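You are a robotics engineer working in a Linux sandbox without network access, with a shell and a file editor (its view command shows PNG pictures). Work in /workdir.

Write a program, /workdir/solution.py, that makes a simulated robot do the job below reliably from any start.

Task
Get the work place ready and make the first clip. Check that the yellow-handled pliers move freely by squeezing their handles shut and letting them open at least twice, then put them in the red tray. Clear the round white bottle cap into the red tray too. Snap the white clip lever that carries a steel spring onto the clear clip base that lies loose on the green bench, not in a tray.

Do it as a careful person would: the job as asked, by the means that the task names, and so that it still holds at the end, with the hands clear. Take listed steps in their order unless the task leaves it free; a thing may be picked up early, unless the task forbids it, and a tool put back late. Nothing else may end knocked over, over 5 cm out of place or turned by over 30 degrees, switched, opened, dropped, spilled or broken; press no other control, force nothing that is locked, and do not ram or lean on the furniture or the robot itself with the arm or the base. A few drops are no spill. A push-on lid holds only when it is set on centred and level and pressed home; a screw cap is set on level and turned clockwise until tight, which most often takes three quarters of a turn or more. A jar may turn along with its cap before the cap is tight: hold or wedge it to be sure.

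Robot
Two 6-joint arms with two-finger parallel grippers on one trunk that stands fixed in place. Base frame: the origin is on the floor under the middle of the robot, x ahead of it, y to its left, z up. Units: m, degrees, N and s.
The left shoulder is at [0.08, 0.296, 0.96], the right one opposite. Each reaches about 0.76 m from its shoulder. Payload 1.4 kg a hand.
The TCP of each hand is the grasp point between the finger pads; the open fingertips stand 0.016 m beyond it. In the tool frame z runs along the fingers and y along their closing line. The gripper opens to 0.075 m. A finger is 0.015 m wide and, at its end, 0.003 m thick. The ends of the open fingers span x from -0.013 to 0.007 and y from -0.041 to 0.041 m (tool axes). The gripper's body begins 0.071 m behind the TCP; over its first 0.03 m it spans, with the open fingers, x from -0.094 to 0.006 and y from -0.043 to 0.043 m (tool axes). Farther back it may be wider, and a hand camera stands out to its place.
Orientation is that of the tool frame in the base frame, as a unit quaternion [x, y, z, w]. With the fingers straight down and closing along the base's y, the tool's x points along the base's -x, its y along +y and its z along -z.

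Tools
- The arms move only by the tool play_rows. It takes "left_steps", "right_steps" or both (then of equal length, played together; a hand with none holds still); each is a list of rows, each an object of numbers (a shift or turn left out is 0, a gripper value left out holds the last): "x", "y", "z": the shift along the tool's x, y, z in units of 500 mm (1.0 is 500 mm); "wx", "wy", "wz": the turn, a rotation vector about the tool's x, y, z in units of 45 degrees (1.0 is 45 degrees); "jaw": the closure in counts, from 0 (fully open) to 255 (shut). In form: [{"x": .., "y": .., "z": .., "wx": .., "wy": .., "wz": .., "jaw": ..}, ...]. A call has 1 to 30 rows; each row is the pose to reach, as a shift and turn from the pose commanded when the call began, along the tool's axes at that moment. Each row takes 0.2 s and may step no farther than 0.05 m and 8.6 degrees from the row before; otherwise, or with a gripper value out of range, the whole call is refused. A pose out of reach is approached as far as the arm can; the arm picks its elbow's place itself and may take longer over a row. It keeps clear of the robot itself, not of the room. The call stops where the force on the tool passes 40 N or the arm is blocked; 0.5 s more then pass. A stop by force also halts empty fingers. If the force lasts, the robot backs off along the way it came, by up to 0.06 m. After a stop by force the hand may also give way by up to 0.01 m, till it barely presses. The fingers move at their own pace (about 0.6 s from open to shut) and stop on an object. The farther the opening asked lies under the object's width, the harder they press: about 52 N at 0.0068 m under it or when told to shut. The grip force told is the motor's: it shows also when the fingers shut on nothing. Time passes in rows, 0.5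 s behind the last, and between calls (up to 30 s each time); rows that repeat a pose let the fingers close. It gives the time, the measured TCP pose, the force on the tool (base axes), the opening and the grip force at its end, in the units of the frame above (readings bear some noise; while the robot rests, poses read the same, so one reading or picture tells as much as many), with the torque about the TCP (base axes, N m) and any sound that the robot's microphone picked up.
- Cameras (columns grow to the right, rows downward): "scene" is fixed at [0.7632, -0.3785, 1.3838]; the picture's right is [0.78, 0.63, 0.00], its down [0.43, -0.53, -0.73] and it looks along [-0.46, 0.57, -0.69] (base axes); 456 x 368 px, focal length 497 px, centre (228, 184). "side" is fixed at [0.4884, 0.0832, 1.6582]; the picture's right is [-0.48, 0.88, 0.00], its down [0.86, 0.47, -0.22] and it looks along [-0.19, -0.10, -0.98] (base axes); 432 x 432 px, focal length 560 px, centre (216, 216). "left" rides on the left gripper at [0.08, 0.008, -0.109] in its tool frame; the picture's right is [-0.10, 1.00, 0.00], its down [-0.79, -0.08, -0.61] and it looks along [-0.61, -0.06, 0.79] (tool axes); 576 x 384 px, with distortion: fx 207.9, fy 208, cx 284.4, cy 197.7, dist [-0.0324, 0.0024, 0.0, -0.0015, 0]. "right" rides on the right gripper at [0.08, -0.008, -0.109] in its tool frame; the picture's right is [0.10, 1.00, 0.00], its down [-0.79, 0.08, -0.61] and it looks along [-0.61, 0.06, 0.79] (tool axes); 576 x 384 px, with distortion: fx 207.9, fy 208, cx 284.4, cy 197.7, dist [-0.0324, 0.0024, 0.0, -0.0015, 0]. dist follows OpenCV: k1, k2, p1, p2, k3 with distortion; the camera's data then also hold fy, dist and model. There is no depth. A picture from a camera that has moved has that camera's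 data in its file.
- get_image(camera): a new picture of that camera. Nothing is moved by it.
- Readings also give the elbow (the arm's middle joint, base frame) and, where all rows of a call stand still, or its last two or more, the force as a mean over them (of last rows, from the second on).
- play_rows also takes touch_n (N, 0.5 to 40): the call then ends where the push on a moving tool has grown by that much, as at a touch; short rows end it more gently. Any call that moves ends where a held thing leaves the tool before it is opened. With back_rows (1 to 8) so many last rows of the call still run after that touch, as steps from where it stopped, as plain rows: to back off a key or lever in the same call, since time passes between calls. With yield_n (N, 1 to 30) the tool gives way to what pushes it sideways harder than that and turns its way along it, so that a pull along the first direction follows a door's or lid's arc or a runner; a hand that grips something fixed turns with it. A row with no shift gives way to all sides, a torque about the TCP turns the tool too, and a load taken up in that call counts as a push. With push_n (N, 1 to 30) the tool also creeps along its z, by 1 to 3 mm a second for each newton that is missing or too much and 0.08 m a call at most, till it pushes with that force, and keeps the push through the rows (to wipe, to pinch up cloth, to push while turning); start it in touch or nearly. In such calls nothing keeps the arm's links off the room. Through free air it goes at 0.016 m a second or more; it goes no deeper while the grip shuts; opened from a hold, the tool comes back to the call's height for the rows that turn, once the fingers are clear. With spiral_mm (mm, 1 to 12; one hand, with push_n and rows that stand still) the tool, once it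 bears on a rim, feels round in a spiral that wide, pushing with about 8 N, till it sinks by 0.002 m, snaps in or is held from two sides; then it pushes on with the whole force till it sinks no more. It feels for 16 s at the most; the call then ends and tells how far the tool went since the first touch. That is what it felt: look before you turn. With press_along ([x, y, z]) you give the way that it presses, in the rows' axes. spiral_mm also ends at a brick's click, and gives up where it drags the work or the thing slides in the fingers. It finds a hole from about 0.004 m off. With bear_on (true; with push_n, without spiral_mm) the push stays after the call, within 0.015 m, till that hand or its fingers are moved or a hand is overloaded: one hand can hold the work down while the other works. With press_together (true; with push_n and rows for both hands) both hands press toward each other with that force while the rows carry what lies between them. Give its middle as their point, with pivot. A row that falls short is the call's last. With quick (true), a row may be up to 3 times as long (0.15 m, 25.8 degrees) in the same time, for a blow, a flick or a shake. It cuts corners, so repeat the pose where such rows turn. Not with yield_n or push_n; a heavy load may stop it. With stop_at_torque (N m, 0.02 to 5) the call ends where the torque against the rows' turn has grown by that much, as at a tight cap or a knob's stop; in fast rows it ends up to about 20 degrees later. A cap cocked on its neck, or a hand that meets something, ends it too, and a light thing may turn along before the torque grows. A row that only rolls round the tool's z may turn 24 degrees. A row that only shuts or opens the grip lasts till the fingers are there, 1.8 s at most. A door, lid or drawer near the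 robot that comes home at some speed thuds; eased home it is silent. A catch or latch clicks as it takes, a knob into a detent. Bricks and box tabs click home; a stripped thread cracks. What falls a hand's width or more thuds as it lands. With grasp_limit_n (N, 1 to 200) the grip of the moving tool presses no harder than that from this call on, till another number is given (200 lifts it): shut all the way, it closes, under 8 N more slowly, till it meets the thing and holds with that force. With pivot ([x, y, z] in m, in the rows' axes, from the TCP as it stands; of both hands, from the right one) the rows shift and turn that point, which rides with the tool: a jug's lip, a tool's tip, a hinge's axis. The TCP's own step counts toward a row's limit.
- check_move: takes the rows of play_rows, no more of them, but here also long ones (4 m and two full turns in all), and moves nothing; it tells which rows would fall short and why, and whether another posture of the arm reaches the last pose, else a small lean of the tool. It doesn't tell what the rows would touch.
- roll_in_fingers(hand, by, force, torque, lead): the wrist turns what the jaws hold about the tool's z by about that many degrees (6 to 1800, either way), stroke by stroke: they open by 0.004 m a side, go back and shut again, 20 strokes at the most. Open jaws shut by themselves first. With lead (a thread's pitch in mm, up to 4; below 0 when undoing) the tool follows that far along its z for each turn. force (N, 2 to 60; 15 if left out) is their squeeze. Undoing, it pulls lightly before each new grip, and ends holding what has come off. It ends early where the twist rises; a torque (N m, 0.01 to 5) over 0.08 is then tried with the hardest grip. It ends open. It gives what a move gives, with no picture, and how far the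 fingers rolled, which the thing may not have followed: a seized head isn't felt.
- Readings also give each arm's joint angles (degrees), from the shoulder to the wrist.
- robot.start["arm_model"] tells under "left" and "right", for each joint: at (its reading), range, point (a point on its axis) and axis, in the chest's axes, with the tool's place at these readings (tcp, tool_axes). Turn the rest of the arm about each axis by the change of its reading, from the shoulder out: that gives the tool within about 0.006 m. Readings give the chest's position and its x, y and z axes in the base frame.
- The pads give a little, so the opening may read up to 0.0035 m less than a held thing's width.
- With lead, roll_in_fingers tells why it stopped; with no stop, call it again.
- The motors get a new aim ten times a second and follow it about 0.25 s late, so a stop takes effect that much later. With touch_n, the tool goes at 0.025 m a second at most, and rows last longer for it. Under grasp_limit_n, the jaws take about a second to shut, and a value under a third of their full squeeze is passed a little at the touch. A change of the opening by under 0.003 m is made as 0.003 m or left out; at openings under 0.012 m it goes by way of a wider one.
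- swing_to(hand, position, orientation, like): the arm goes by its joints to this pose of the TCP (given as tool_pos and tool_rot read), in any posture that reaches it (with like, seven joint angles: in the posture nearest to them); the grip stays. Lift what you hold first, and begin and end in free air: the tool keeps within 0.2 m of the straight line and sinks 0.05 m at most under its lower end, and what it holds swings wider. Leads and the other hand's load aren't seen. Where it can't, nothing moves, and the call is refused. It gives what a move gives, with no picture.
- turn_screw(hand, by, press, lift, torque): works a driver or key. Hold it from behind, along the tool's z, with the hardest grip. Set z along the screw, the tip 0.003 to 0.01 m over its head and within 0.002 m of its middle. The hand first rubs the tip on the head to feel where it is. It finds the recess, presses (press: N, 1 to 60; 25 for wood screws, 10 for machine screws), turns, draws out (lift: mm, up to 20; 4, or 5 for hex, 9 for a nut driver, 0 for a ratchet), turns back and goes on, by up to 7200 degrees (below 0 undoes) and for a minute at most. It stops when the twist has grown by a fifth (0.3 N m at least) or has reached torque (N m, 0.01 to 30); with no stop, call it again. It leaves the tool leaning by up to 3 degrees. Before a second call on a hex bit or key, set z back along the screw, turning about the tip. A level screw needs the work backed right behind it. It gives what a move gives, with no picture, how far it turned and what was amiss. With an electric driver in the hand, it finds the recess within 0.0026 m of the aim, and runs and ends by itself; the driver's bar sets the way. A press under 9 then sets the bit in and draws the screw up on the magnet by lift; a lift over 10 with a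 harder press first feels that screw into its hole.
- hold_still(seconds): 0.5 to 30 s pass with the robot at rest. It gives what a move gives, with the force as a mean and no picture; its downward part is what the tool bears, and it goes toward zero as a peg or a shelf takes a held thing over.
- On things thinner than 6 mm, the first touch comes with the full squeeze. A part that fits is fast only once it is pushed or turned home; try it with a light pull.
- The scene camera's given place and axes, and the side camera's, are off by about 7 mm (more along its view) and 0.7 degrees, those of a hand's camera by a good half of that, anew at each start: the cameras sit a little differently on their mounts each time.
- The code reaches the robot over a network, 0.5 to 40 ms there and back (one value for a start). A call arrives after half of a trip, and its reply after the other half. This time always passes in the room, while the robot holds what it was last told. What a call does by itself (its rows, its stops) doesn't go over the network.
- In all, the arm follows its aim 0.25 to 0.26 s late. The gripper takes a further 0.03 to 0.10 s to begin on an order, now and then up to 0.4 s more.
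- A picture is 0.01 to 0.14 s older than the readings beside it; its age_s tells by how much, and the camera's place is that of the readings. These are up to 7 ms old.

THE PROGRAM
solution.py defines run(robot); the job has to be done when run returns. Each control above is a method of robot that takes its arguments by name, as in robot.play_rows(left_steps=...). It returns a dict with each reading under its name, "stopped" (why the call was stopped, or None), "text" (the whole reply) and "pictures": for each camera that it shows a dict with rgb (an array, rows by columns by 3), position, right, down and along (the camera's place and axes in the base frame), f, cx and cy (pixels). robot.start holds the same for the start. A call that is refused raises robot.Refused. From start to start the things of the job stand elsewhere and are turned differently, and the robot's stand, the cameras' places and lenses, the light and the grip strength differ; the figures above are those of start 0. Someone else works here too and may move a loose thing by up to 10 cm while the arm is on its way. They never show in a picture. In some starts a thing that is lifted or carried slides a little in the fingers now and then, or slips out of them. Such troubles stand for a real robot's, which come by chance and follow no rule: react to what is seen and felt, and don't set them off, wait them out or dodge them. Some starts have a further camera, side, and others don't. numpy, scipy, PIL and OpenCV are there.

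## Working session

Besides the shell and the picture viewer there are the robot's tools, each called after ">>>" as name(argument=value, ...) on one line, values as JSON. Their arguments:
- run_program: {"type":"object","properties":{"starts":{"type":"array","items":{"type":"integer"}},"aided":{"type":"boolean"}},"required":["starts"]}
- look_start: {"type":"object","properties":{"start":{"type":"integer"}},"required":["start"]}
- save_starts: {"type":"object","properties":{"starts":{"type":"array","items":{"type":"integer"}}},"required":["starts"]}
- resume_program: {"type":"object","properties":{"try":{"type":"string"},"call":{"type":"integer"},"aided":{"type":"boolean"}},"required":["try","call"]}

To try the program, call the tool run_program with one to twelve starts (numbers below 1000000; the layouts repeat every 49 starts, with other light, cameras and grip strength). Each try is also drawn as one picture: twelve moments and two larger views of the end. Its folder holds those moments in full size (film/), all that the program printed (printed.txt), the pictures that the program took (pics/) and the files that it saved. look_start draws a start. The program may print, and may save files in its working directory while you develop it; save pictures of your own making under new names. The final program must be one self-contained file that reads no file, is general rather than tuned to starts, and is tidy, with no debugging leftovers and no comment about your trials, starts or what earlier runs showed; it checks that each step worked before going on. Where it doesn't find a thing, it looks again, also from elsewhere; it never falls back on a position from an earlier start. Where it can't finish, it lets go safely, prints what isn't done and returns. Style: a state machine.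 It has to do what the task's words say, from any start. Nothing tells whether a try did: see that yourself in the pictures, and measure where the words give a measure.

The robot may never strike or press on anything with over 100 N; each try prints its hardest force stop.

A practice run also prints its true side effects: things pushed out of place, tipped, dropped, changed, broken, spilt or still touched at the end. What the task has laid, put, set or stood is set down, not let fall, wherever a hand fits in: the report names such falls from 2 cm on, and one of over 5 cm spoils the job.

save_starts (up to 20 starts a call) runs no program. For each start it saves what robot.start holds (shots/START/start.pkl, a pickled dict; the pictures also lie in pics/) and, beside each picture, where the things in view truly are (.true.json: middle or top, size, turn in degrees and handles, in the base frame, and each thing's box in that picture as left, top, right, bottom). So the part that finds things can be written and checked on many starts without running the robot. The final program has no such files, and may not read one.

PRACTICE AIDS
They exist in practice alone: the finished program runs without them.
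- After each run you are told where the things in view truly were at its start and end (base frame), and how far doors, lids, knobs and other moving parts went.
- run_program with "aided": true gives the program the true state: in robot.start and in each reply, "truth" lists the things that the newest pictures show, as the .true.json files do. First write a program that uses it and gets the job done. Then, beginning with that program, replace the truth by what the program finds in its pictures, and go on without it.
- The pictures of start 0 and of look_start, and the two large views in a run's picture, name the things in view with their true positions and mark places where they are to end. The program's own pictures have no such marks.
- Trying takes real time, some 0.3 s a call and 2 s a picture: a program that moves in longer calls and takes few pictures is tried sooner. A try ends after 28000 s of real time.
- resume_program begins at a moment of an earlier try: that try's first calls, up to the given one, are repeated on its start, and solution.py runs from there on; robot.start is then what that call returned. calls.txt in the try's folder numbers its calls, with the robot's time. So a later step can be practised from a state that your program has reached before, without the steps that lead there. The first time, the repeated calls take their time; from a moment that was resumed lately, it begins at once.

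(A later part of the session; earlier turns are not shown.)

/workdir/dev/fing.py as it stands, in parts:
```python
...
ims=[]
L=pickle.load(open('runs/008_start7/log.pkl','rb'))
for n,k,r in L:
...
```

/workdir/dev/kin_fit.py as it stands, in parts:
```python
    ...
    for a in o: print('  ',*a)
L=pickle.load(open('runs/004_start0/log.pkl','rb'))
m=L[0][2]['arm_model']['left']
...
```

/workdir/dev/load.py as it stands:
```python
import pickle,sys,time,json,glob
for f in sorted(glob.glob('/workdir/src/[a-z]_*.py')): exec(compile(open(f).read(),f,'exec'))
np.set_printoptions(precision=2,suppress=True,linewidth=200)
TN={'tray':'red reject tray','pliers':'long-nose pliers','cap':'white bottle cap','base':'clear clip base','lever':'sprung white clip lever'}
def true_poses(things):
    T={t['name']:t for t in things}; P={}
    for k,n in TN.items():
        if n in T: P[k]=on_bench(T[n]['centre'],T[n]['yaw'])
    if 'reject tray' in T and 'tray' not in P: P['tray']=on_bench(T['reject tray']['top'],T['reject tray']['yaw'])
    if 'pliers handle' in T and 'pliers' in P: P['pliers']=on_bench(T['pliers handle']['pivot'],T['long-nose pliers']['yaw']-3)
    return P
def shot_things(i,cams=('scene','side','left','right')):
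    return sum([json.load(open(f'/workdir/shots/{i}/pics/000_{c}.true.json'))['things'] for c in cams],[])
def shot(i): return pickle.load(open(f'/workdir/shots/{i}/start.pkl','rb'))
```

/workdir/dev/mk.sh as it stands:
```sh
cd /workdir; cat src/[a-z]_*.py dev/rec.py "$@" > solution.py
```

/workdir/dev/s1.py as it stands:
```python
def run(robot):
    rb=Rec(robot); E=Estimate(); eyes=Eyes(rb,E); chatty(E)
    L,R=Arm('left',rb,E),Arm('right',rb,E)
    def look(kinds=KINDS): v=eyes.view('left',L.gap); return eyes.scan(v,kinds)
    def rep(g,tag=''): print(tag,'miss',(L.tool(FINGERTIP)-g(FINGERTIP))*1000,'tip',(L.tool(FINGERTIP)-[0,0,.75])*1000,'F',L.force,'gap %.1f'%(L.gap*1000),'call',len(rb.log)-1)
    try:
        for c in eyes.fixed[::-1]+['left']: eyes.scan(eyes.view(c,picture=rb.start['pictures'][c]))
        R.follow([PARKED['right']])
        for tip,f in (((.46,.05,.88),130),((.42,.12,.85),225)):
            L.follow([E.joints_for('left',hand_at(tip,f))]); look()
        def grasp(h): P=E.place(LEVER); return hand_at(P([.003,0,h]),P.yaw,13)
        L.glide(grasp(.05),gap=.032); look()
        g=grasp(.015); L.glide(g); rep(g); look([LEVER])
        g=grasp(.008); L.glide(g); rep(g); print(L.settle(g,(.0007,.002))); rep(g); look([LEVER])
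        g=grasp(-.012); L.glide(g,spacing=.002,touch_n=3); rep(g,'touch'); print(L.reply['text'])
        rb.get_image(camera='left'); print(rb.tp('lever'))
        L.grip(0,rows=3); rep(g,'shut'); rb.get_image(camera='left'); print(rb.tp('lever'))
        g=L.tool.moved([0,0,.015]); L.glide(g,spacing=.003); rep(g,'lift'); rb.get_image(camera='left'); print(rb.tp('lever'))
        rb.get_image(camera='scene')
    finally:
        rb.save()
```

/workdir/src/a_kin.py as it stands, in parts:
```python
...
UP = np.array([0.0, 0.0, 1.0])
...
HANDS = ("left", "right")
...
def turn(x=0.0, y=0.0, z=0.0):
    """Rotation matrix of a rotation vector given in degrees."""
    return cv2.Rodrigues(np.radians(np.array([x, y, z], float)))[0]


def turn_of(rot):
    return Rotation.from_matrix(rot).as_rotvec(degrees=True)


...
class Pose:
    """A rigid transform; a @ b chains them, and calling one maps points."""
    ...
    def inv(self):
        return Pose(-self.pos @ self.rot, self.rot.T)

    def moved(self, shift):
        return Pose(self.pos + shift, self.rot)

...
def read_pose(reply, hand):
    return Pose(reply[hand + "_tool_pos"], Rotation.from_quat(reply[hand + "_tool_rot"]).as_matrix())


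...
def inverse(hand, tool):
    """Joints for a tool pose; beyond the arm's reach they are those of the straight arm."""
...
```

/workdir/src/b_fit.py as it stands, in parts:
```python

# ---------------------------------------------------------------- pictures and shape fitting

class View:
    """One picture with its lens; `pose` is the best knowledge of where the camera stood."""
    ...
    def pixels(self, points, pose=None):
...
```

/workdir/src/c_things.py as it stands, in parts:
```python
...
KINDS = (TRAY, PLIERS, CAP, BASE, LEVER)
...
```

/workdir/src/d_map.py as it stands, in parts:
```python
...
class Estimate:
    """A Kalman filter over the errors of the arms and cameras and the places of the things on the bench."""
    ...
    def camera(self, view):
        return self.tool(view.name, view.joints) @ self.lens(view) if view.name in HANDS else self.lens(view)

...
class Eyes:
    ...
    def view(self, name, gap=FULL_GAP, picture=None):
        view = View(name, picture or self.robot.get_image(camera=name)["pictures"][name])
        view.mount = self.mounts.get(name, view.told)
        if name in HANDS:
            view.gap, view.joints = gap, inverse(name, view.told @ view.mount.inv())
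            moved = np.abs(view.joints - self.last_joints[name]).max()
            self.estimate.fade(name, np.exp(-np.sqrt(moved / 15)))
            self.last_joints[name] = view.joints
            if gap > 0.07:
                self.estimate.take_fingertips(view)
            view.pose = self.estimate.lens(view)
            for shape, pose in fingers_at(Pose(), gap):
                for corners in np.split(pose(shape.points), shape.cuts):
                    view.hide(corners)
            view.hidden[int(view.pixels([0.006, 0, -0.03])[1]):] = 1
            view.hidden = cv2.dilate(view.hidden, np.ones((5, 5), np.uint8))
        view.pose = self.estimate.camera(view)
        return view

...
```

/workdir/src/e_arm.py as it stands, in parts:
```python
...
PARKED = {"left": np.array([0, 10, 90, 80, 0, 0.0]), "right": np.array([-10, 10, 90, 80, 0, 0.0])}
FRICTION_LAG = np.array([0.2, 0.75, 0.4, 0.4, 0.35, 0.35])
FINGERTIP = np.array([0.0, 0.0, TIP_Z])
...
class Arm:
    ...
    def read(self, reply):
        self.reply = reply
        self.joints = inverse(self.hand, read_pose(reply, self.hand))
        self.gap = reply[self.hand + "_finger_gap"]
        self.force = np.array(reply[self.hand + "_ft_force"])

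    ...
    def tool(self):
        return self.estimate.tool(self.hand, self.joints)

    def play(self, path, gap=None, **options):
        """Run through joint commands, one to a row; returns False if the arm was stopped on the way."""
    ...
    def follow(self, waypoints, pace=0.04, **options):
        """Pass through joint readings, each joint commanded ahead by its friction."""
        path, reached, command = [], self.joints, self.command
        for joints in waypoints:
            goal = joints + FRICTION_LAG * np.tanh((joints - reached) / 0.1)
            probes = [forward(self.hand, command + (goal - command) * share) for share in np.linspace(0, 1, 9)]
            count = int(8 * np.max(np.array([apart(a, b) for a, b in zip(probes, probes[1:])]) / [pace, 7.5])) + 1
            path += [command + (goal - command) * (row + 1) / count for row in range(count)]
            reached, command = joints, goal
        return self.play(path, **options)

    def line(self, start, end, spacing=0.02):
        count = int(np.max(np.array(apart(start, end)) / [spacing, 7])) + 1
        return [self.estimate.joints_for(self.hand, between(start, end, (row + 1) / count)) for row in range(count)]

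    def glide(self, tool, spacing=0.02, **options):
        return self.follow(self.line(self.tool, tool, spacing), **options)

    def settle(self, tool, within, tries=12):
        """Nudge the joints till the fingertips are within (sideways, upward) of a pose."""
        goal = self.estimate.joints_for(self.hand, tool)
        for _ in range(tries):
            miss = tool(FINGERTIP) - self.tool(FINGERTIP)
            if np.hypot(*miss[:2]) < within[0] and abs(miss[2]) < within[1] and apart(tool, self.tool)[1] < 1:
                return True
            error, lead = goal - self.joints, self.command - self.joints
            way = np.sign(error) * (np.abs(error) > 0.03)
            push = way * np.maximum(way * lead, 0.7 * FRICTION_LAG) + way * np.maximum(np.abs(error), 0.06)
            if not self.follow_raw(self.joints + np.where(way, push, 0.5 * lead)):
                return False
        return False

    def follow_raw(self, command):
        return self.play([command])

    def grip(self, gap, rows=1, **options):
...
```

>>> run_program(starts=[3], aided=true)

```text
start 3: the program ran to its end; ended at 22 s after 20 calls; force stops 0; side effects: none; picture: runs/010_start3/film.png
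truly, at the start (base frame, m): pliers handle middle [0.347, 0.143, 0.755], turned to -0.0 degrees (shut 0.0, open 18.0); long-nose pliers middle [0.325, 0.157, 0.755], turned -109.0 degrees; reject tray top [0.491, -0.026, 0.754], turned -140.0 degrees; white bottle cap middle [0.576, -0.099, 0.755], turned -50.0 degrees; clear clip base middle [0.419, 0.057, 0.753], turned 157.0 degrees; sprung white clip lever middle [0.416, 0.161, 0.754], turned -135.0 degrees; red reject tray middle [0.491, -0.026, 0.764], turned -140.0 degrees; press lever middle [0.277, 0.531, 0.911], turned to -0.0 degrees (shut 0.0, open 42.0); small blue basket middle [0.548, 0.371, 0.801], turned 151.0 degrees; clip thumb lever middle [0.601, 0.073, 0.758], turned to -0.0 degrees (shut 0.0, open 8.0); spring press middle [0.281, 0.536, 0.789], turned 135.0 degrees; clip thumb lever middle [0.638, 0.107, 0.758], turned to -0.0 degrees (shut 0.0, open 8.0); finished spring clip middle [0.636, 0.105, 0.757], turned -132.0 degrees
truly, at the end (base frame, m): pliers handle middle [0.347, 0.143, 0.755], turned to -0.0 degrees (shut 0.0, open 18.0); long-nose pliers middle [0.325, 0.157, 0.755], turned -109.0 degrees; reject tray top [0.491, -0.026, 0.754], turned -140.0 degrees; white bottle cap middle [0.576, -0.099, 0.755], turned -50.0 degrees; clear clip base middle [0.419, 0.057, 0.753], turned 157.0 degrees; sprung white clip lever middle [0.416, 0.161, 0.754], turned -135.0 degrees; steel clip spring middle [0.42, 0.165, 0.754], turned -135.0 degrees; red reject tray middle [0.491, -0.026, 0.764], turned -140.0 degrees; finished spring clip middle [0.599, 0.072, 0.757], turned -159.0 degrees; clip thumb lever middle [0.601, 0.073, 0.758], turned to -0.0 degrees (shut 0.0, open 8.0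); finished spring clip middle [0.636, 0.105, 0.757], turned -132.0 degrees; clip thumb lever middle [0.638, 0.107, 0.758], turned to -0.0 degrees (shut 0.0, open 8.0); small blue basket middle [0.548, 0.371, 0.801], turned 151.0 degrees; clip thumb lever middle [0.635, 0.039, 0.758], turned to -0.0 degrees (shut 0.0, open 8.0); finished spring clip middle [0.634, 0.037, 0.757], turned -127.0 degrees; yellow parts tray middle [0.653, 0.059, 0.759], turned 135.0 degrees
truly, parts that move: pliers handle turns from 0 (shut) to 18 (open) degrees: -0 at the start, -0 to -0 on the way, -0 at the end; press lever turns from 0 (shut) to 42 (open) degrees: -0 at the start, -0 to -0 on the way, -0 at the end; clip thumb lever turns from 0 (shut) to 8 (open) degrees: -0 at the start, -0 to -0 on the way, -0 at the end; clip thumb lever turns from 0 (shut) to 8 (open) degrees: -0 at the start, -0 to -0 on the way, -0 at the end; clip thumb lever turns from 0 (shut) to 8 (open) degrees: -0 at the start, -0 to -0 on the way, -0 at the end; clip thumb lever turns from 0 (shut) to 8 (open) degrees: -0 at the start, -0 to -0 on the way, -0 at the end; clip thumb lever turns from 0 (shut) to 8 (open) degrees: -0 at the start, -0 to -0 on the way, -0 at the end

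   [call 2] None ['left hand out of reach, approached as far as the arm can: row 3 (row 3: joint 4 at its end (1 is at the shoulder); short by 0.024 m and 4.0 degrees)']
      left:pliers[2.2 1.6 0.2 -0.3%|0.94]
      left:base[-0.1 0.7 -2.0 -2.3%|0.92]
      left:lever[-0.1 0.6 -0.7 -0.3%|0.98]
      left:tray[-7.8 -5.0 -0.6 0.5%|0.88]
      left:pliers[-3.0 1.4 0.1 -1.5%|0.93]
      left:cap[2.6 -1.2 0.0 0.7%|0.98]
      left:base[-1.3 -0.1 -1.3 -2.0%|0.95]
      left:lever[-0.4 -0.2 -0.3 -0.5%|0.97]
      left:pliers[-0.8 -3.3 0.6 -2.7%|0.94]
      left:base[-0.7 -0.0 -1.5 -1.3%|0.93]
      left:lever[-0.5 -1.0 -0.6 0.8%|0.98]
 miss [-7.16 -0.67 -2.67] tip [404.22 161.78  12.33] F [-2.3 -0.1  1.5] gap 32.2 call 8
      left:lever[-0.9 1.5 -0.9 0.1%|0.91]
 miss [-6.9  -0.12 -2.35] tip [403.59 162.58   5.65] F [-0.6 -0.9  1.5] gap 32.2 call 10
True
 miss [-0.07  0.05 -0.62] tip [410.41 162.75   7.38] F [ 0.1 -0.5 -1. ] gap 32.2 call 12
      left:lever[0.2 -0.8 0.1 0.2%|0.87]
   [call 14] stopped in row 1 (left hand): the force on the tool changed by as much as was asked; the commanded pose now lies on the row's line, as far along as the tool got []
touch miss [-1.08 -0.94 18.55] tip [409.76 161.69   6.55] F [ 0.  -0.9 -1.3] gap 32.2 call 14
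time: 19.1
left_tool_pos: [0.4125, 0.1541, 0.7765]
left_tool_rot: [-0.437, 0.894, 0.008, 0.099]
left_ft_force: [0.0, -0.9, -1.3]
left_torque: [-0.02, 0.02, -0.02]
left_finger_gap: 0.0322
left_grip_force: 0.1
left_joint angles: [20.1, 33.9, 0.0, 108.6, 30.2, 98.8, 71.6]
left_elbow: [0.2168, 0.2421, 1.179]
right_tool_pos: [0.3283, -0.3462, 0.9968]
right_tool_rot: [0.085, 0.996, -0.001, 0.004]
right_ft_force: [-1.2, 0.4, 0.6]
right_torque: [-0.04, 0.01, 0.0]
right_finger_gap: 0.075
right_grip_force: 0.0
right_joint angles: [-9.7, 9.3, 0.0, 90.6, 79.6, 90.1, 0.0]
right_elbow: [0.122, -0.3109, 1.2209]
left joints allow a turn about the tool's z of: [200.0, -40.0]
chest position: [-0.0001, 0.0001, 0.96]
chest axes: [[1.0, 0.0, 0.0], [0.0, 1.0, 0.0], [0.0, 0.0, 1.0]]
stopped in row 1 (left hand): the force on the tool changed by as much as was asked; the commanded pose now lies on the row's line, as far along as the tool got
(array([416., 161., 754.]), -135.0, 13)
shut miss [-1.33 -1.43 18.67] tip [409.51 161.2    6.67] F [ 0.5  0.1 -1. ] gap 0.0 call 16
(array([416., 161., 754.]), -135.0, 13)
lift miss [-1.27  0.68  0.55] tip [408.23 161.88  22.22] F [ 0.5 -0.3 -1.2] gap 0.0 call 18
(array([416., 161., 754.]), -135.0, 13)
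```

```bash
cd /workdir; cat > dev/fric.py <<'E'
exec(open('/workdir/dev/load.py').read())
def leads(d,verbose=False):
    L=pickle.load(open(f'runs/{d}/log.pkl','rb'))
    cmd={h:read_pose(L[0][2],h) for h in HANDS}; q={h:inverse(h,cmd[h]) for h in HANDS}; out=[]; ok={h:True for h in HANDS}
    for i,(n,k,r) in enumerate(L[1:],1):
        if n!='play_rows': continue
        for h in HANDS:
            if h+'_steps' not in k: continue
            P=[cmd[h]]+[cmd[h]@Pose(np.array([w.get(a,0) for a in 'xyz'])*.5,turn(*[w.get(a,0)*45 for a in('wx','wy','wz')])) for w in k[h+'_steps']]
            cmd[h]=P[-1]; q1=inverse(h,read_pose(r,h))
            if r['stopped'] or 'out of reach' in r['text'] or 'push_n' in k:
                cmd[h]=read_pose(r,h); ok[h]=ok[h] and r['stopped'] and 'measured one' in r['stopped']
            else:
                qc=inverse(h,cmd[h]); out.append((i,h,q1,q1-q[h],qc-q1,qc-inverse(h,P[-2]),ok[h],np.array(r[h+'_ft_force'])))
            q[h]=q1
    return out
if __name__=='__main__':
    import matplotlib; 
E
python3 - <<'E'
exec(open('/workdir/dev/fric.py').read().split("if __name__")[0])
for o in leads('010_start3'): print(o[0],o[1],'q',o[2],'dq',o[3],'lead',o[4],o[6])
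for d in ('005_start3','006_start3','007_start3','009_start9'):
    O=[o for o in leads(d) if o[1]=='left' and o[6]]
    print(d,len(O))
    for j in range(6):
        up=[o[4][j] for o in O if o[3][j]>1.5 and o[5][j]>.2]; dn=[o[4][j] for o in O if o[3][j]<-1.5 and o[5][j]<-.2]
        if up and dn: print('  j',j,'up n%d %.2f±%.2f'%(len(up),np.mean(up),np.std(up)),'down n%d %.2f±%.2f'%(len(dn),np.mean(dn),np.std(dn)))
E
```

```text
1 right q [-9.73  9.36 90.48 79.71  0.04 -0.03] dq [-50.82  -1.62   3.17  -2.3    0.38  40.84] lead [-0.47 -0.11 -0.08 -0.11  0.31  0.38] True
4 left q [-21.06  35.91  82.89  61.86  -2.21  72.48] dq [  6.45   9.65  17.47 -25.    -1.9   59.22] lead [ 0.39  0.41  0.14 -0.93 -0.14  0.79] None
6 left q [-20.31  28.54 105.67  39.34   8.63  71.51] dq [  0.75  -7.37  22.78 -22.52  10.84  -0.97] lead [ 0.43 -0.67  0.15 -1.14  0.58  0.05] None
8 left q [-20.27  33.08 108.21  32.58   8.63  71.5 ] dq [ 0.04  4.54  2.54 -6.76 -0.01 -0.01] lead [ 0.64  0.57 -0.03 -1.    0.24 -0.19] None
10 left q [-20.26  33.93 108.92  31.01   8.62  71.49] dq [ 0.01  0.86  0.71 -1.57 -0.   -0.01] lead [ 0.54  0.65 -0.09 -0.97  0.39 -0.45] None
11 left q [-20.26  33.93 108.69  30.59   8.95  71.31] dq [ 0.   -0.01 -0.24 -0.42  0.33 -0.17] lead [ 0.88 -0.62 -0.52 -1.12  0.18 -0.42] None
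12 left q [-19.93  33.88 108.54  30.3    8.79  71.58] dq [ 0.33 -0.05 -0.14 -0.3  -0.16  0.26] lead [ 0.89 -0.66 -0.63 -0.98 -0.3   0.04] None
16 left q [-20.03  33.87 108.63  30.21   8.48  71.59] dq [ 0.08 -0.03  0.02 -0.01 -0.33 -0.06] lead [-0.08  0.03 -0.02  0.01  0.33  0.06] None
18 left q [-19.92  31.57 108.13  33.01   8.3   71.59] dq [ 0.11 -2.3  -0.5   2.8  -0.17 -0.  ] lead [-0.11 -0.42 -0.76  0.47  0.17  0.  ] None
005_start3 69
006_start3 18
  j 0 up n2 0.44±0.02 down n4 -0.25±0.13
  j 1 up n3 0.98±0.22 down n9 -0.81±0.25
  j 2 up n3 0.50±0.25 down n9 -0.44±0.41
  j 3 up n9 0.18±0.23 down n2 -0.23±0.16
  j 4 up n3 0.37±0.14 down n3 -0.50±0.02
007_start3 50
  j 0 up n8 0.24±0.06 down n8 -0.25±0.11
  j 1 up n8 0.66±0.19 down n21 -0.91±0.26
  j 2 up n7 0.57±0.28 down n24 -0.45±0.64
  j 3 up n25 0.20±0.37 down n9 -0.38±0.34
  j 4 up n9 0.33±0.16 down n8 -0.33±0.22
  j 5 up n9 0.35±0.14 down n5 -0.20±0.24
009_start9 59
```

```bash
cd /workdir; python3 - <<'E'
s=open('src/e_arm.py').read()
s=s.replace('''            goal = joints + FRICTION_LAG * np.tanh((joints - reached) / 0.1)
''','''            goal = np.clip(joints + FRICTION_LAG * np.tanh((joints - reached) / 0.1), *JOINT_RANGE)
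''')
s=s.replace("FRICTION_LAG = np.array([0.2, 0.75, 0.4, 0.4, 0.35, 0.35])","JOINT_RANGE = np.array([[-120, -80, 16, -87.5, -88, -118], [120, 118, 170, 87.5, 88, 118]])\nFRICTION_LAG = np.array([0.25, 0.75, 0.45, 0.28, 0.35, 0.3])")
s=s.replace('''            if not self.follow_raw(self.joints + np.where(way, push, 0.5 * lead)):''','''            if not self.play([self.joints + np.where(way, push, 0.5 * lead)]):''')
s=s.replace('''    def follow_raw(self, command):
        return self.play([command])
''','''    def lower_onto(self, height, beyond=0.012):
        """Sink till something holds the hand up; the fingertips are expected to stop near this height."""
        start = self.tool
        aim = height - 0.004
        while aim > height - beyond - 0.001:
            goal = start.moved((aim - start(FINGERTIP)[2]) * UP)
            self.follow(self.line(self.tool, goal, 0.002), pace=0.004)
            if self.tool(FINGERTIP)[2] - aim > 0.0035 and self.force[2] > 3.5:
                return True
            aim -= 0.002
        return False
''')
open('src/e_arm.py','w').write(s)
s=open('dev/s1.py').read()
s=s.replace("((.46,.05,.88),130)","((.50,.05,.86),130)")
s=s.replace("g=grasp(-.012); L.glide(g,spacing=.002,touch_n=3); rep(g,'touch'); print(L.reply['text'])","""for h in (.004,.002,0,-.002,-.004,-.006):
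            g0=g; g=grasp(h); L.follow(L.line(g0,g,.002),pace=.004); rep(g,'down')""")
open('dev/s1.py','w').write(s)
E
sh dev/mk.sh dev/s1.py
```

```text
(no output)
```

>>> run_program(starts=[3], aided=true)

```text
start 3: the program ran to its end; ended at 30 s after 26 calls; force stops 0; side effects: none; picture: runs/011_start3/film.png
truly, at the start (base frame, m): pliers handle middle [0.347, 0.143, 0.755], turned to -0.0 degrees (shut 0.0, open 18.0); long-nose pliers middle [0.325, 0.157, 0.755], turned -109.0 degrees; reject tray top [0.491, -0.026, 0.754], turned -140.0 degrees; white bottle cap middle [0.576, -0.099, 0.755], turned -50.0 degrees; clear clip base middle [0.419, 0.057, 0.753], turned 157.0 degrees; sprung white clip lever middle [0.416, 0.161, 0.754], turned -135.0 degrees; red reject tray middle [0.491, -0.026, 0.764], turned -140.0 degrees; press lever middle [0.277, 0.531, 0.911], turned to -0.0 degrees (shut 0.0, open 42.0); small blue basket middle [0.548, 0.371, 0.801], turned 151.0 degrees; clip thumb lever middle [0.601, 0.073, 0.758], turned to -0.0 degrees (shut 0.0, open 8.0); spring press middle [0.281, 0.536, 0.789], turned 135.0 degrees; clip thumb lever middle [0.638, 0.107, 0.758], turned to -0.0 degrees (shut 0.0, open 8.0); finished spring clip middle [0.636, 0.105, 0.757], turned -132.0 degrees
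truly, at the end (base frame, m): pliers handle middle [0.347, 0.143, 0.755], turned to -0.0 degrees (shut 0.0, open 18.0); long-nose pliers middle [0.325, 0.157, 0.755], turned -109.0 degrees; reject tray top [0.491, -0.026, 0.754], turned -140.0 degrees; white bottle cap middle [0.576, -0.099, 0.755], turned -50.0 degrees; clear clip base middle [0.419, 0.057, 0.753], turned 157.0 degrees; sprung white clip lever middle [0.416, 0.161, 0.754], turned -135.0 degrees; steel clip spring middle [0.42, 0.165, 0.754], turned -135.0 degrees; red reject tray middle [0.491, -0.026, 0.764], turned -140.0 degrees; finished spring clip middle [0.599, 0.072, 0.757], turned -159.0 degrees; clip thumb lever middle [0.601, 0.073, 0.758], turned to -0.0 degrees (shut 0.0, open 8.0); finished spring clip middle [0.636, 0.105, 0.757], turned -132.0 degrees; clip thumb lever middle [0.638, 0.107, 0.758], turned to -0.0 degrees (shut 0.0, open 8.0); clip thumb lever middle [0.635, 0.039, 0.758], turned to -0.0 degrees (shut 0.0, open 8.0); finished spring clip middle [0.634, 0.037, 0.757], turned -127.0 degrees; yellow parts tray middle [0.653, 0.059, 0.759], turned 135.0 degrees; finished spring clip middle [0.668, 0.073, 0.757], turned -138.0 degrees
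truly, parts that move: pliers handle turns from 0 (shut) to 18 (open) degrees: -0 at the start, -0 to -0 on the way, -0 at the end; press lever turns from 0 (shut) to 42 (open) degrees: -0 at the start, -0 to -0 on the way, -0 at the end; clip thumb lever turns from 0 (shut) to 8 (open) degrees: -0 at the start, -0 to -0 on the way, -0 at the end; clip thumb lever turns from 0 (shut) to 8 (open) degrees: -0 at the start, -0 to -0 on the way, -0 at the end; clip thumb lever turns from 0 (shut) to 8 (open) degrees: -0 at the start, -0 to -0 on the way, -0 at the end; clip thumb lever turns from 0 (shut) to 8 (open) degrees: -0 at the start, -0 to -0 on the way, -0 at the end; clip thumb lever turns from 0 (shut) to 8 (open) degrees: -0 at the start, -0 to -0 on the way, -0 at the end; clip thumb lever turns from 0 (shut) to 8 (open) degrees: -0 at the start, -0 to -0 on the way, -0 at the end
      side:tray[0.0 0.0 -0.0 -0.9%|0.96]
      side:pliers[-0.0 0.0 0.0 -0.2%|0.93]
      side:cap[0.0 0.0 0.0 -0.5%|0.99]
      side:base[0.0 0.0 -0.0 2.4%|0.91]
      side:lever[0.0 0.0 -0.0 -0.7%|0.96]
      scene:tray[3.3 -11.3 -0.4 0.8%|0.95]
      scene:pliers[0.2 -0.0 1.6 -0.1%|0.91]
      scene:cap[0.9 0.8 0.0 -1.6%|0.99]
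      scene:base[0.5 -0.6 0.4 2.0%|0.85]
      scene:lever[0.2 -0.1 0.9 -0.4%|0.98]
      left:pliers[9.1 -2.0 7.8 -0.5%|0.94]
      left:lever[-1.8 -0.2 1.5 0.6%|0.98]
      left:base[-13.0 -37.5 -1.6 3.5%|0.94]
      left:tray[-30.3 6.2 -4.1 4.6%|0.90] REJ
      left:pliers[-24.0 7.1 -9.3 -3.7%|0.85] REJ
      left:cap[-23.5 7.3 0.0 4.1%|0.98]
      left:pliers[-32.8 1.3 -15.6 -4.7%|0.86] REJ
      left:base[-36.2 0.5 -5.3 4.8%|0.90] REJ
      left:lever[-27.6 3.7 -8.8 -5.3%|0.94] REJ
 miss [-1.   -0.03 -0.94] tip [432.34 125.35  14.06] F [ 0.5 -0.7  1.6] gap 32.2 call 8
 miss [-2.93  0.23 -2.52] tip [430.41 125.61   5.48] F [-7.3  3.7  0.9] gap 32.2 call 10
True
 miss [-0.51 -0.05  0.98] tip [432.83 125.33   8.98] F [ 4.1 -3.1 -1.7] gap 32.2 call 13
down miss [-0.03 -0.55 -0.18] tip [433.32 124.83   3.82] F [-0.9  1.1  0.9] gap 32.2 call 15
down miss [ 0.22 -0.93  0.14] tip [433.56 124.45   2.14] F [ 1.1 -1.2  1.4] gap 32.2 call 16
down miss [ 0.51 -0.2   0.  ] tip [433.85 125.18   0.  ] F [-0.1  0.8  1.6] gap 32.2 call 17
down miss [ 0.7  -0.42  0.57] tip [434.04 124.96  -1.43] F [0.1 0.7 2.3] gap 32.2 call 18
down miss [ 0.28 -0.04  0.58] tip [433.63 125.34  -3.42] F [-0.7  0.6  1.5] gap 32.2 call 19
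down miss [-0.67  0.31  0.34] tip [432.67 125.69  -5.66] F [-1.5  0.2  1.9] gap 32.2 call 20
(array([416., 161., 754.]), -135.0, 13)
shut miss [-0.26  0.08  0.44] tip [433.08 125.46  -5.56] F [-1.9  1.2  0.8] gap 0.0 call 22
(array([416., 161., 754.]), -135.0, 13)
lift miss [-1.2  -0.62 -1.16] tip [431.89 124.84   8.28] F [ 0.   0.4 -3.8] gap 0.0 call 24
(array([416., 161., 754.]), -135.0, 13)
```

```bash
cd /workdir; ls runs/011_start3/pics; cat > dev/show.py <<'E'
import sys,pickle,cv2,numpy as np
# usage: show.py run idx... ; env CROP=x0,x1,y0,y1 K=zoom
import os
L=pickle.load(open(f'/workdir/runs/{sys.argv[1]}/log.pkl','rb'))
P=[(i,k['camera'],r['pictures'][k['camera']]['rgb']) for i,(n,k,r) in enumerate(L) if n=='get_image']
print([(j,i,c) for j,(i,c,_) in enumerate(P)])
x0,x1,y0,y1=[int(a) for a in os.environ.get('CROP','0,576,0,384').split(',')]; K=float(os.environ.get('K',1)); N=int(os.environ.get('N',3))
ims=[]
for a in sys.argv[2:]:
    i,c,im=P[int(a)]; im=cv2.copyMakeBorder(im,0,500,0,600,0)[y0:y1,x0:x1]
    im=cv2.resize(im,None,fx=K,fy=K,interpolation=cv2.INTER_CUBIC); cv2.putText(im,f'{a}:{i}',(3,16),0,.6,(255,255,0),2); ims.append(im)
N=min(N,len(ims))
while len(ims)%N: ims.append(ims[0]*0)
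cv2.imwrite('/workdir/dev/a.png',np.vstack([np.hstack(ims[i:i+N]) for i in range(0,len(ims),N)])[...,::-1])
E
python3 dev/show.py 011_start3 0 1 2
```

```text
000_left.json
000_left.png
000_right.json
000_right.png
000_scene.json
000_scene.png
000_side.json
000_side.png
004_left.json
004_left.png
007_left.json
007_left.png
009_left.json
009_left.png
011_left.json
011_left.png
017_left.json
017_left.png
025_left.json
025_left.png
027_left.json
027_left.png
030_left.json
030_left.png
031_scene.json
031_scene.png
[(0, 3, 'left'), (1, 5, 'left'), (2, 7, 'left'), (3, 9, 'left'), (4, 14, 'left'), (5, 21, 'left'), (6, 23, 'left'), (7, 25, 'left'), (8, 26, 'scene')]
```

View /workdir/dev/a.png

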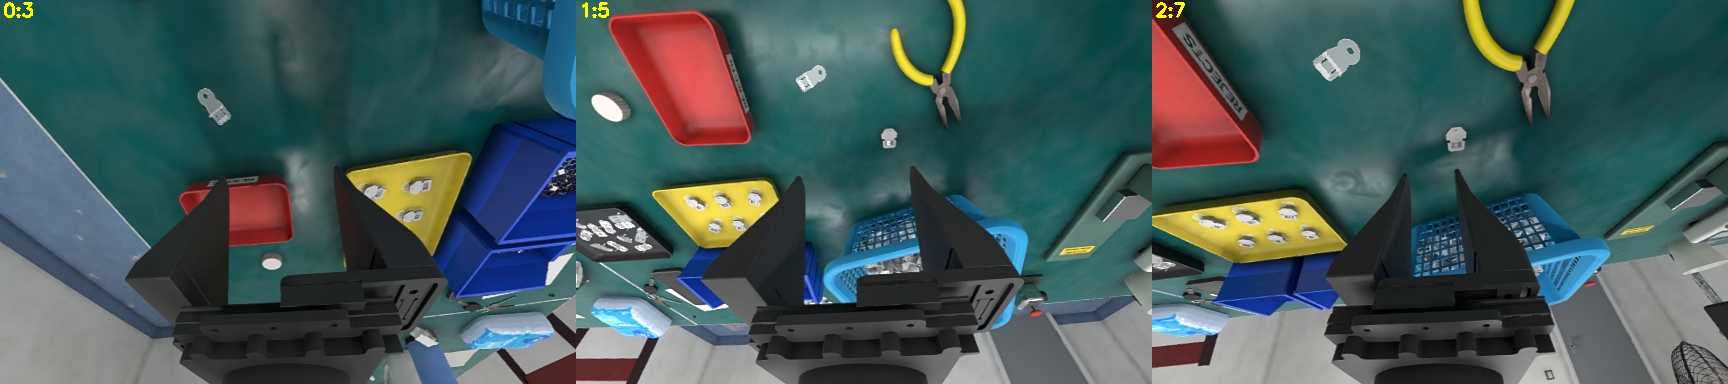

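```bash
cd /workdir; python3 - <<'E'
exec(open('/workdir/dev/fric.py').read().split("if __name__")[0])
for o in leads('011_start3')[:6]: print(o[0],o[1],'q',o[2],'dq',o[3],'lead',o[4],o[6])
L=pickle.load(open('runs/011_start3/log.pkl','rb'))
mount=read_pose(L[0][2],'left').inv()@View('left',L[0][2]['pictures']['left']).told
for i,(n,k,r) in enumerate(L[:10]):
    if n=='get_image':
        p=r['pictures']['left']; print(i,inverse('left',View('left',p).told@mount.inv()),{a:b for a,b in p.items() if a not in('rgb','right','down','along','dist')},r['text'][:200])
    else: print(i,r['time'],inverse('left',read_pose(r,'left')),r['left_joint angles'],len(k.get('left_steps',[])))
print(L[2][2]['text'])
E
```

```text
1 right q [-9.67  9.31 90.71 79.73 -0.32 -0.31] dq [-50.77  -1.67   3.4   -2.28   0.02  40.56] lead [-0.58 -0.06 -0.26 -0.01  0.67  0.61] True
2 left q [-30.49  70.63  19.96  80.6   -2.24 -12.89] dq [ -5.3   64.41 -68.37  -4.64  -2.59 -38.08] lead [-0.22  2.82 -3.96  6.9  -0.35 -0.32] True
4 left q [-20.72  33.6   83.69  61.4   -0.45  72.83] dq [  9.78 -37.03  63.73 -19.2    1.79  85.72] lead [ 0.28 -0.67  0.56 -0.15  0.04  0.12] True
6 left q [-24.77  36.51  91.36  50.09  13.39  77.92] dq [ -4.05   2.91   7.68 -11.32  13.83   5.09] lead [-0.26  0.84  0.2  -0.22  0.51  0.33] True
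8 left q [-24.79  40.02  94.07  43.62  13.33  77.91] dq [-0.02  3.5   2.71 -6.46 -0.05 -0.01] lead [-0.05  0.81  0.09  0.02  0.34  0.07] True
10 left q [-24.88  41.31  93.9   43.26  13.33  77.94] dq [-0.09  1.29 -0.17 -0.37 -0.    0.03] lead [ 0.03  0.29  0.26 -0.81  0.48  0.1 ] True
0 0.0 [-25.19   6.21  88.33  85.24   0.35  25.19] [25.2, 6.1, 0.0, 88.5, 85.1, 90.4, 25.2] 0
1 7.7 [-25.17   6.22  88.32  85.25   0.35  25.16] [25.2, 6.1, 0.0, 88.5, 85.1, 90.4, 25.2] 0
2 9.8 [-30.49  70.63  19.96  80.6   -2.24 -12.89] [30.5, 70.1, 0.0, 21.1, 80.0, 87.8, -12.9] 8
3 [-30.63  69.93  21.22  80.04  -2.13 -12.78] {'position': array([0.43, 0.12, 0.95]), 'f': 207.9, 'cx': 284.4, 'cy': 197.7, 'fy': 208.0, 'model': 'radial', 'age_s': 0.029} taken
4 13.4 [-20.72  33.6   83.69  61.4   -0.45  72.83] [20.7, 33.6, 0.0, 83.8, 61.3, 89.6, 72.9] 13
5 [-20.43  33.32  84.12  61.24  -0.53  72.61] {'position': array([0.36, 0.06, 0.99]), 'f': 207.9, 'cx': 284.4, 'cy': 197.7, 'fy': 208.0, 'model': 'radial', 'age_s': 0.037} taken
6 15.6 [-24.77  36.51  91.36  50.09  13.39  77.92] [24.8, 36.5, 0.0, 91.4, 50.0, 103.4, 77.9] 3
7 [-24.5   36.18  91.8   49.87  13.23  77.65] {'position': array([0.36, 0.05, 0.91]), 'f': 207.9, 'cx': 284.4, 'cy': 197.7, 'fy': 208.0, 'model': 'radial', 'age_s': 0.039} taken
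8 17.2 [-24.79  40.02  94.07  43.62  13.33  77.91] [24.8, 40.1, 0.0, 94.0, 43.7, 103.4, 77.9] 2
9 [-24.53  39.74  94.42  43.52  13.2   77.68] {'position': array([0.36, 0.05, 0.88]), 'f': 207.9, 'cx': 284.4, 'cy': 197.7, 'fy': 208.0, 'model': 'radial', 'age_s': 0.032} taken
time: 9.8
left_tool_pos: [0.5004, 0.0445, 0.8606]
left_tool_rot: [0.37, 0.926, -0.031, 0.073]
left_ft_force: [-7.2, 4.0, -1.5]
left_torque: [-0.32, -0.57, 0.03]
left_finger_gap: 0.075
left_grip_force: 0.0
left_joint angles: [30.5, 70.1, 0.0, 21.1, 80.0, 87.8, -12.9]
left_elbow: [0.2911, 0.164, 1.0501]
right_tool_pos: [0.3275, -0.3464, 0.9964]
right_tool_rot: [0.087, 0.996, -0.003, 0.002]
right_ft_force: [1.3, -0.5, -0.1]
right_torque: [-0.06, -0.01, -0.05]
right_finger_gap: 0.075
right_grip_force: 0.0
right_joint angles: [-9.7, 9.3, 0.0, 90.7, 79.7, 90.3, 0.3]
right_elbow: [0.122, -0.3109, 1.2209]
left joints allow a turn about the tool's z of: [100.0, -130.0]
chest position: [-0.0001, 0.0001, 0.96]
chest axes: [[1.0, 0.0, 0.0], [0.0, 1.0, 0.0], [0.0, 0.0, 1.0]]
```

```bash
cd /workdir; python3 - <<'E'
exec(open('/workdir/dev/load.py').read())
np.set_printoptions(precision=2)
for d in ('011_start3','010_start3','008_start7','004_start0'):
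    L=pickle.load(open(f'runs/{d}/log.pkl','rb')); m0={}
    for i,(n,k,r) in enumerate(L[:24]):
        if 'left_tool_pos' in r: last=r
        for h in HANDS:
            if h in r.get('pictures',{}):
                m=read_pose(last,h).inv()@View(h,r['pictures'][h]).told; m0.setdefault(h,m)
                print(d,i,h,m.pos*1000,turn_of(m.rot@m0[h].rot.T),r['pictures'][h].get('age_s'))
print(repr(last['left_tool_pos']),last['left_tool_rot'],list(map(float,r['pictures']['left']['position'])) if 'left' in r.get('pictures',{}) else '')
print([float(a) for a in L[0][2]['pictures']['left']['position']],[float(a) for a in L[0][2]['pictures']['left']['right']],[float(a) for a in L[0][2]['left_tool_pos']],[float(a) for a in L[0][2]['left_tool_rot']])
E
```

```text
011_start3 0 left [  82.25    8.43 -107.96] [0. 0. 0.] 0.051
011_start3 0 right [  80.23   -7.15 -109.24] [0. 0. 0.] 0.041
011_start3 3 left [  82.43    7.22 -108.62] [-0.08  0.03  0.02] 0.029
011_start3 5 left [  80.73   10.01 -108.22] [ 0.04  0.07 -0.07] 0.037
011_start3 7 left [  80.71    9.94 -108.33] [ 0.08  0.14 -0.02] 0.039
011_start3 9 left [  80.72    9.86 -108.38] [-0.01  0.12 -0.03] 0.032
011_start3 14 left [  81.05    9.81 -108.26] [ 0.05  0.04 -0.12] 0.039
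011_start3 21 left [  80.76    9.8  -108.02] [ 0.06  0.11 -0.05] 0.041
011_start3 23 left [  80.83    9.76 -107.96] [ 0.02  0.06 -0.06] 0.024
010_start3 0 left [  82.25    8.43 -107.96] [0. 0. 0.] 0.051
010_start3 0 right [  80.23   -7.15 -109.24] [0. 0. 0.] 0.041
010_start3 3 left [  82.42    8.28 -108.37] [ 0.01  0.04 -0.1 ] 0.02
010_start3 5 left [  80.53    9.73 -108.35] [-0.    0.15 -0.01] 0.034
010_start3 7 left [  80.65    9.85 -108.47] [-0.    0.15 -0.03] 0.023
010_start3 9 left [  80.77   10.16 -108.45] [ 0.16  0.1  -0.08] 0.046
010_start3 13 left [  80.75    9.9  -108.5 ] [ 0.03  0.11 -0.1 ] 0.027
010_start3 15 left [  80.55    9.83 -108.78] [ 0.07  0.15 -0.09] 0.045
010_start3 17 left [  80.64    9.88 -108.5 ] [ 0.04  0.15 -0.12] 0.039
010_start3 19 left [  80.6     9.91 -108.43] [ 0.07  0.16 -0.08] 0.031
008_start7 0 left [  81.08    6.27 -108.48] [0. 0. 0.] 0.029
008_start7 0 right [  80.72   -7.8  -109.33] [0. 0. 0.] 0.043
008_start7 4 right [  80.34   -7.58 -109.52] [ 0.1  -0.08 -0.  ] 0.037
008_start7 6 right [  80.27   -7.63 -109.47] [ 0.09 -0.07 -0.01] 0.031
008_start7 8 right [  80.34   -7.58 -109.52] [ 0.09 -0.07 -0.01] 0.025
008_start7 9 left [  79.71    6.19 -108.5 ] [0.12 0.01 0.01] 0.021
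008_start7 11 left [  79.96    5.92 -108.64] [ 0.07  0.06 -0.01] 0.045
008_start7 13 left [  79.89    6.29 -108.59] [0.12 0.04 0.02] 0.035
008_start7 15 left [  79.88    6.04 -108.36] [ 0.01 -0.   -0.01] 0.049
008_start7 17 left [  79.75    6.05 -108.3 ] [ 0.05  0.06 -0.03] 0.04
008_start7 20 right [  80.22   -7.44 -109.53] [ 0.09 -0.05 -0.07] 0.041
008_start7 22 right [  80.22   -7.44 -109.53] [ 0.09 -0.04 -0.07] 0.041
004_start0 0 left [  79.08    9.13 -108.83] [0. 0. 0.] 0.108
004_start0 0 right [  79.59   -7.65 -109.16] [0. 0. 0.] 0.093
004_start0 3 left [  79.24    9.16 -108.52] [-0.06 -0.01  0.02] 0.108
004_start0 6 left [  78.51    8.35 -108.66] [ 0.03 -0.01 -0.04] 0.121
004_start0 9 left [  80.2     9.46 -108.69] [-0.03  0.01  0.04] 0.095
004_start0 12 left [  79.62    9.14 -108.53] [-0.07 -0.06 -0.03] 0.107
004_start0 15 left [  79.96    9.53 -108.46] [-0.12 -0.01  0.11] 0.118
004_start0 17 left [  79.95    9.32 -108.39] [-0.02  0.01 -0.01] 0.11
004_start0 20 left [  80.03    9.47 -108.29] [-0.02 -0.04  0.04] 0.121
[0.5145, 0.115, 0.7957] [0.219, 0.976, -0.002, 0.009] [0.4444, 0.1586, 0.9025]
[0.2376, 0.2441, 1.1328] [0.0957, 0.9954, -0.0078] [0.3169, 0.2341, 1.0242] [0.0, 1.0, -0.004, 0.001]
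```

```bash
cd /workdir; cat > dev/t.py <<'E'
exec(open('/workdir/dev/load.py').read())
L=pickle.load(open('runs/011_start3/log.pkl','rb'))
T=true_poses(shot_things(3))
E=Estimate(); E.x[E.slots['left','zero']]=[-.9,-.8,.17,2.3,2.79,-6.06]; E.x[E.slots['left','sag']]=[0,.62,.38,1.36,-.48,0]; E.x[E.slots['left','root']]=[.012,-.006,-.003]; E.x[E.slots['left','camera']]=[-.0037,.0024,-.0025,-.16,.34,-.1]
mount=read_pose(L[0][2],'left').inv()@View('left',L[0][2]['pictures']['left']).told
ims=[]
for i,(n,k,r) in enumerate(L[:8]):
    if 'left_tool_pos' in r: last=r
    if 'left' in r.get('pictures',{}):
        v=View('left',r['pictures']['left']); v.mount=mount; v.joints=inverse('left',read_pose(last,'left')); v.pose=E.camera(v)
        im=v.rgb.astype(np.uint8).copy()
        for kd in KINDS:
            for c,P in (((255,255,0),v.pose),((255,0,255),v.told)):
                for u in v.pixels(T[kd.name](kd.outline),P): cv2.circle(im,tuple(u.round().astype(int)),0,c)
        ims.append(cv2.resize(im,None,fx=1.5,fy=1.5))
cv2.imwrite('dev/a.png',np.vstack([np.hstack(ims[:2]),np.hstack(ims[2:4])])[...,::-1])
E
python3 dev/t.py
```

```text
(no output)
```

View /workdir/dev/a.png

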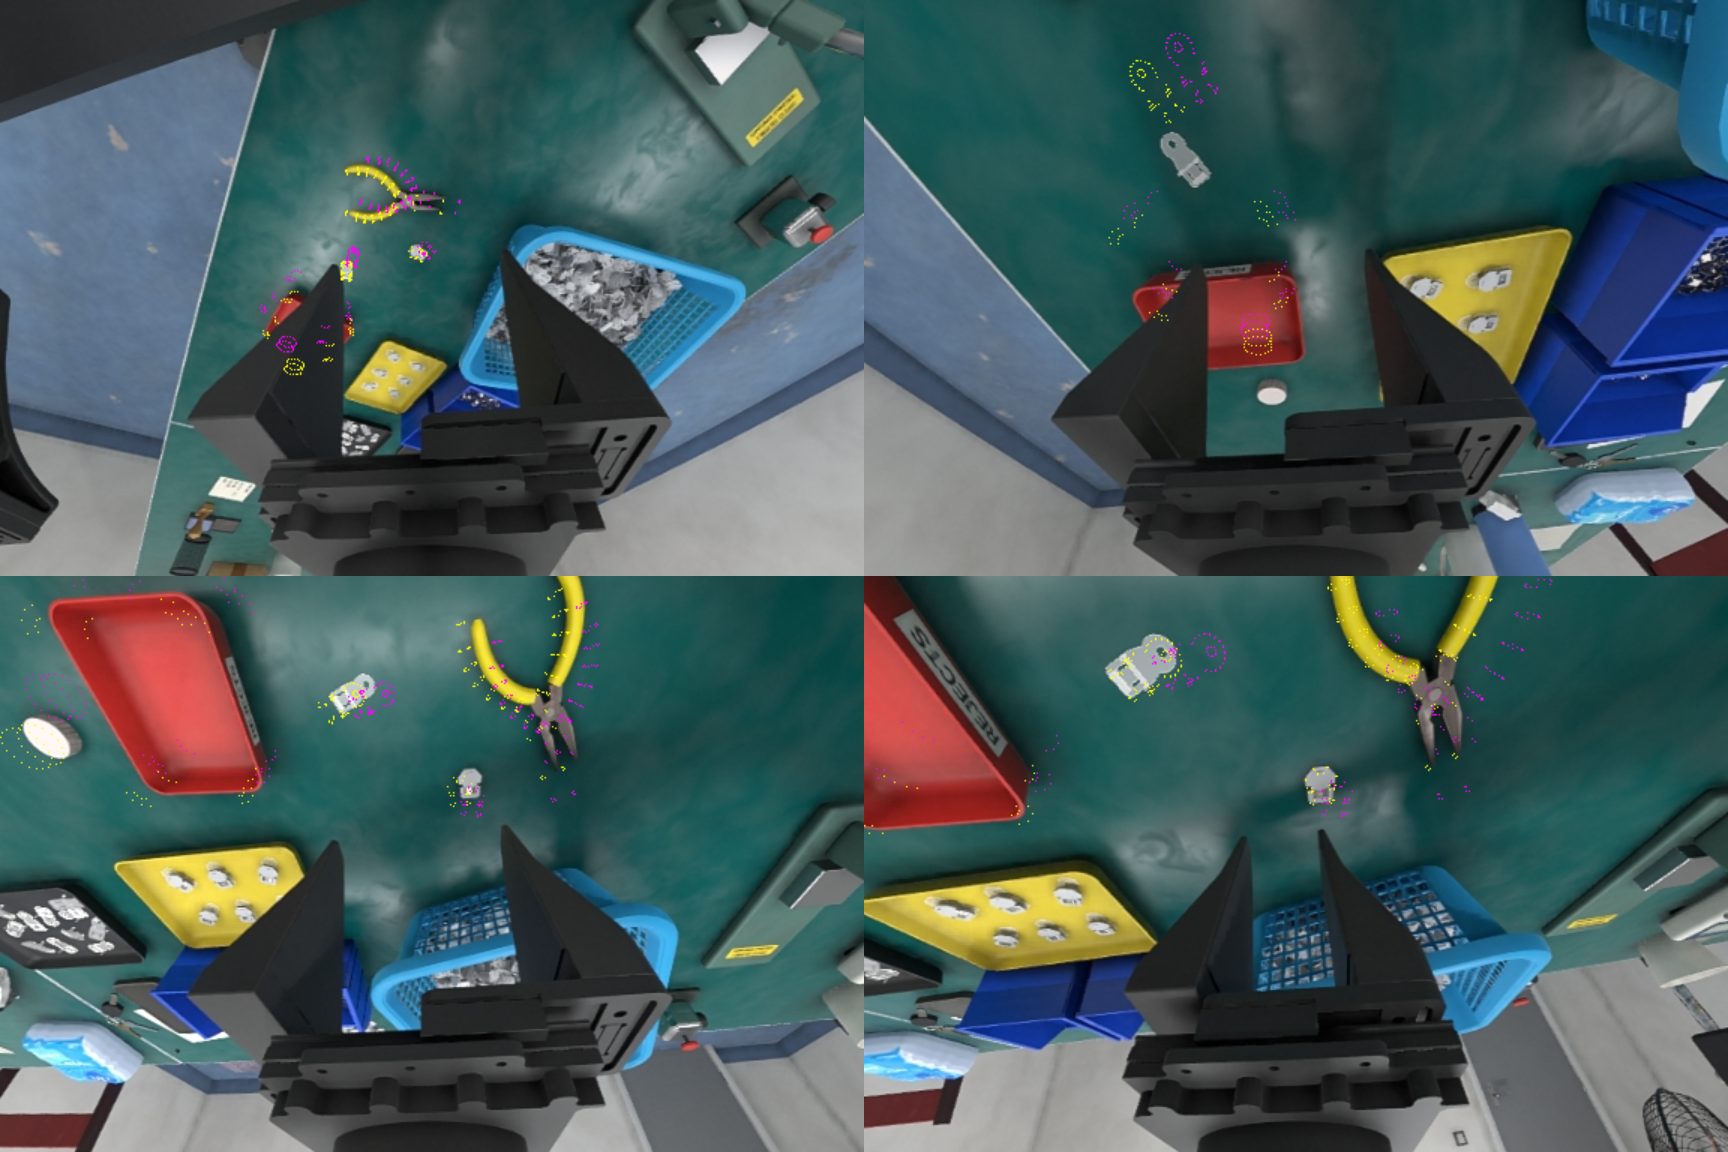

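```bash
cd /workdir; cat >> dev/t.py <<'E'
r=L[3][2]; v=View('left',r['pictures']['left']); v.mount=mount; v.joints=inverse('left',read_pose(L[2][2],'left')); v.pose=E.camera(v); P0=v.pose
fin=[t for t in L[3][2]['truth']]
for t in fin: print(t['name'],t.get('centre'),t.get('box'))
X=[];U=[]
for t in fin:
    if 'box' in t and t['name'] in('white bottle cap','clear clip base','finished spring clip'):
        b=t['box']; X.append(t['centre']); U.append([(b[0]+b[2])/2,(b[1]+b[3])/2])
X=np.array(X);U=np.array(U); print(v.pixels(X),v.pixels(X,v.told),U)
X=np.array([T['base']([.0102,0,.001]),T['base']([-.0155,0,.001]),T['cap']([0,0,.011]),T['tray']([-.052,.04,.028]),T['tray']([.052,.04,.028]),T['tray']([.052,-.04,.028]),T['tray']([-.052,-.04,.028])])
print(v.pixels(X)*1.5+[864,0])
U=(np.array([[1174,146],[1197,182],[1272,393],[1302,362],[1294,274],[1136,294],[1175,362]])-[864,0])/1.5
for perm in ([0,1,2,3,4,5,6],[0,1,2,4,5,6,3],[0,1,2,5,6,3,4],[0,1,2,6,3,4,5],[0,1,2,6,5,4,3],[0,1,2,5,4,3,6],[0,1,2,4,3,6,5],[0,1,2,3,6,5,4]):
    s=least_squares(lambda x:(v.pixels(X,Pose(P0.pos+x[:3]/1000,turn(*x[3:])@P0.rot))-U[perm]).ravel(),np.zeros(6),loss='soft_l1'); print(s.x,s.cost)
E
python3 dev/t.py; cat runs/011_start3/calls.txt | head
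```

```text
pliers handle [0.347, 0.143, 0.755] None
long-nose pliers [0.325, 0.157, 0.755] None
reject tray None None
white bottle cap [0.576, -0.099, 0.755] None
clear clip base [0.419, 0.057, 0.753] None
red reject tray [0.491, -0.026, 0.764] None
clip thumb lever [0.601, 0.073, 0.758] None
finished spring clip [0.599, 0.072, 0.757] None
sprung white clip lever [0.416, 0.161, 0.754] None
clip thumb lever [0.635, 0.039, 0.758] None
finished spring clip [0.634, 0.037, 0.757] None
clip thumb lever [0.638, 0.107, 0.758] None
finished spring clip [0.636, 0.105, 0.757] None
yellow parts tray [0.653, 0.059, 0.759] None
clip thumb lever [0.67, 0.075, 0.758] None
finished spring clip [0.668, 0.073, 0.757] None
1 7.7 s play_rows
2 9.8 s play_rows
3 9.8 s get_image
4 13.4 s play_rows
5 13.4 s get_image
6 15.6 s play_rows
7 15.6 s get_image
8 17.2 s play_rows
9 17.2 s get_image
10 18.2 s play_rowsTraceback (most recent call last):
  File "/workdir/dev/t.py", line 24, in <module>
    X=np.array(X);U=np.array(U); print(v.pixels(X),v.pixels(X,v.told),U)
                                       ~~~~~~~~^^^
  File "/workdir/src/b_fit.py", line 20, in pixels
    local = (np.asarray(points) - pose.pos) @ pose.rot
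             ~~~~~~~~~~~~~~~~~~~^~~~~~~~~~
ValueError: operands could not be broadcast together with shapes (0,) (3,) 
```

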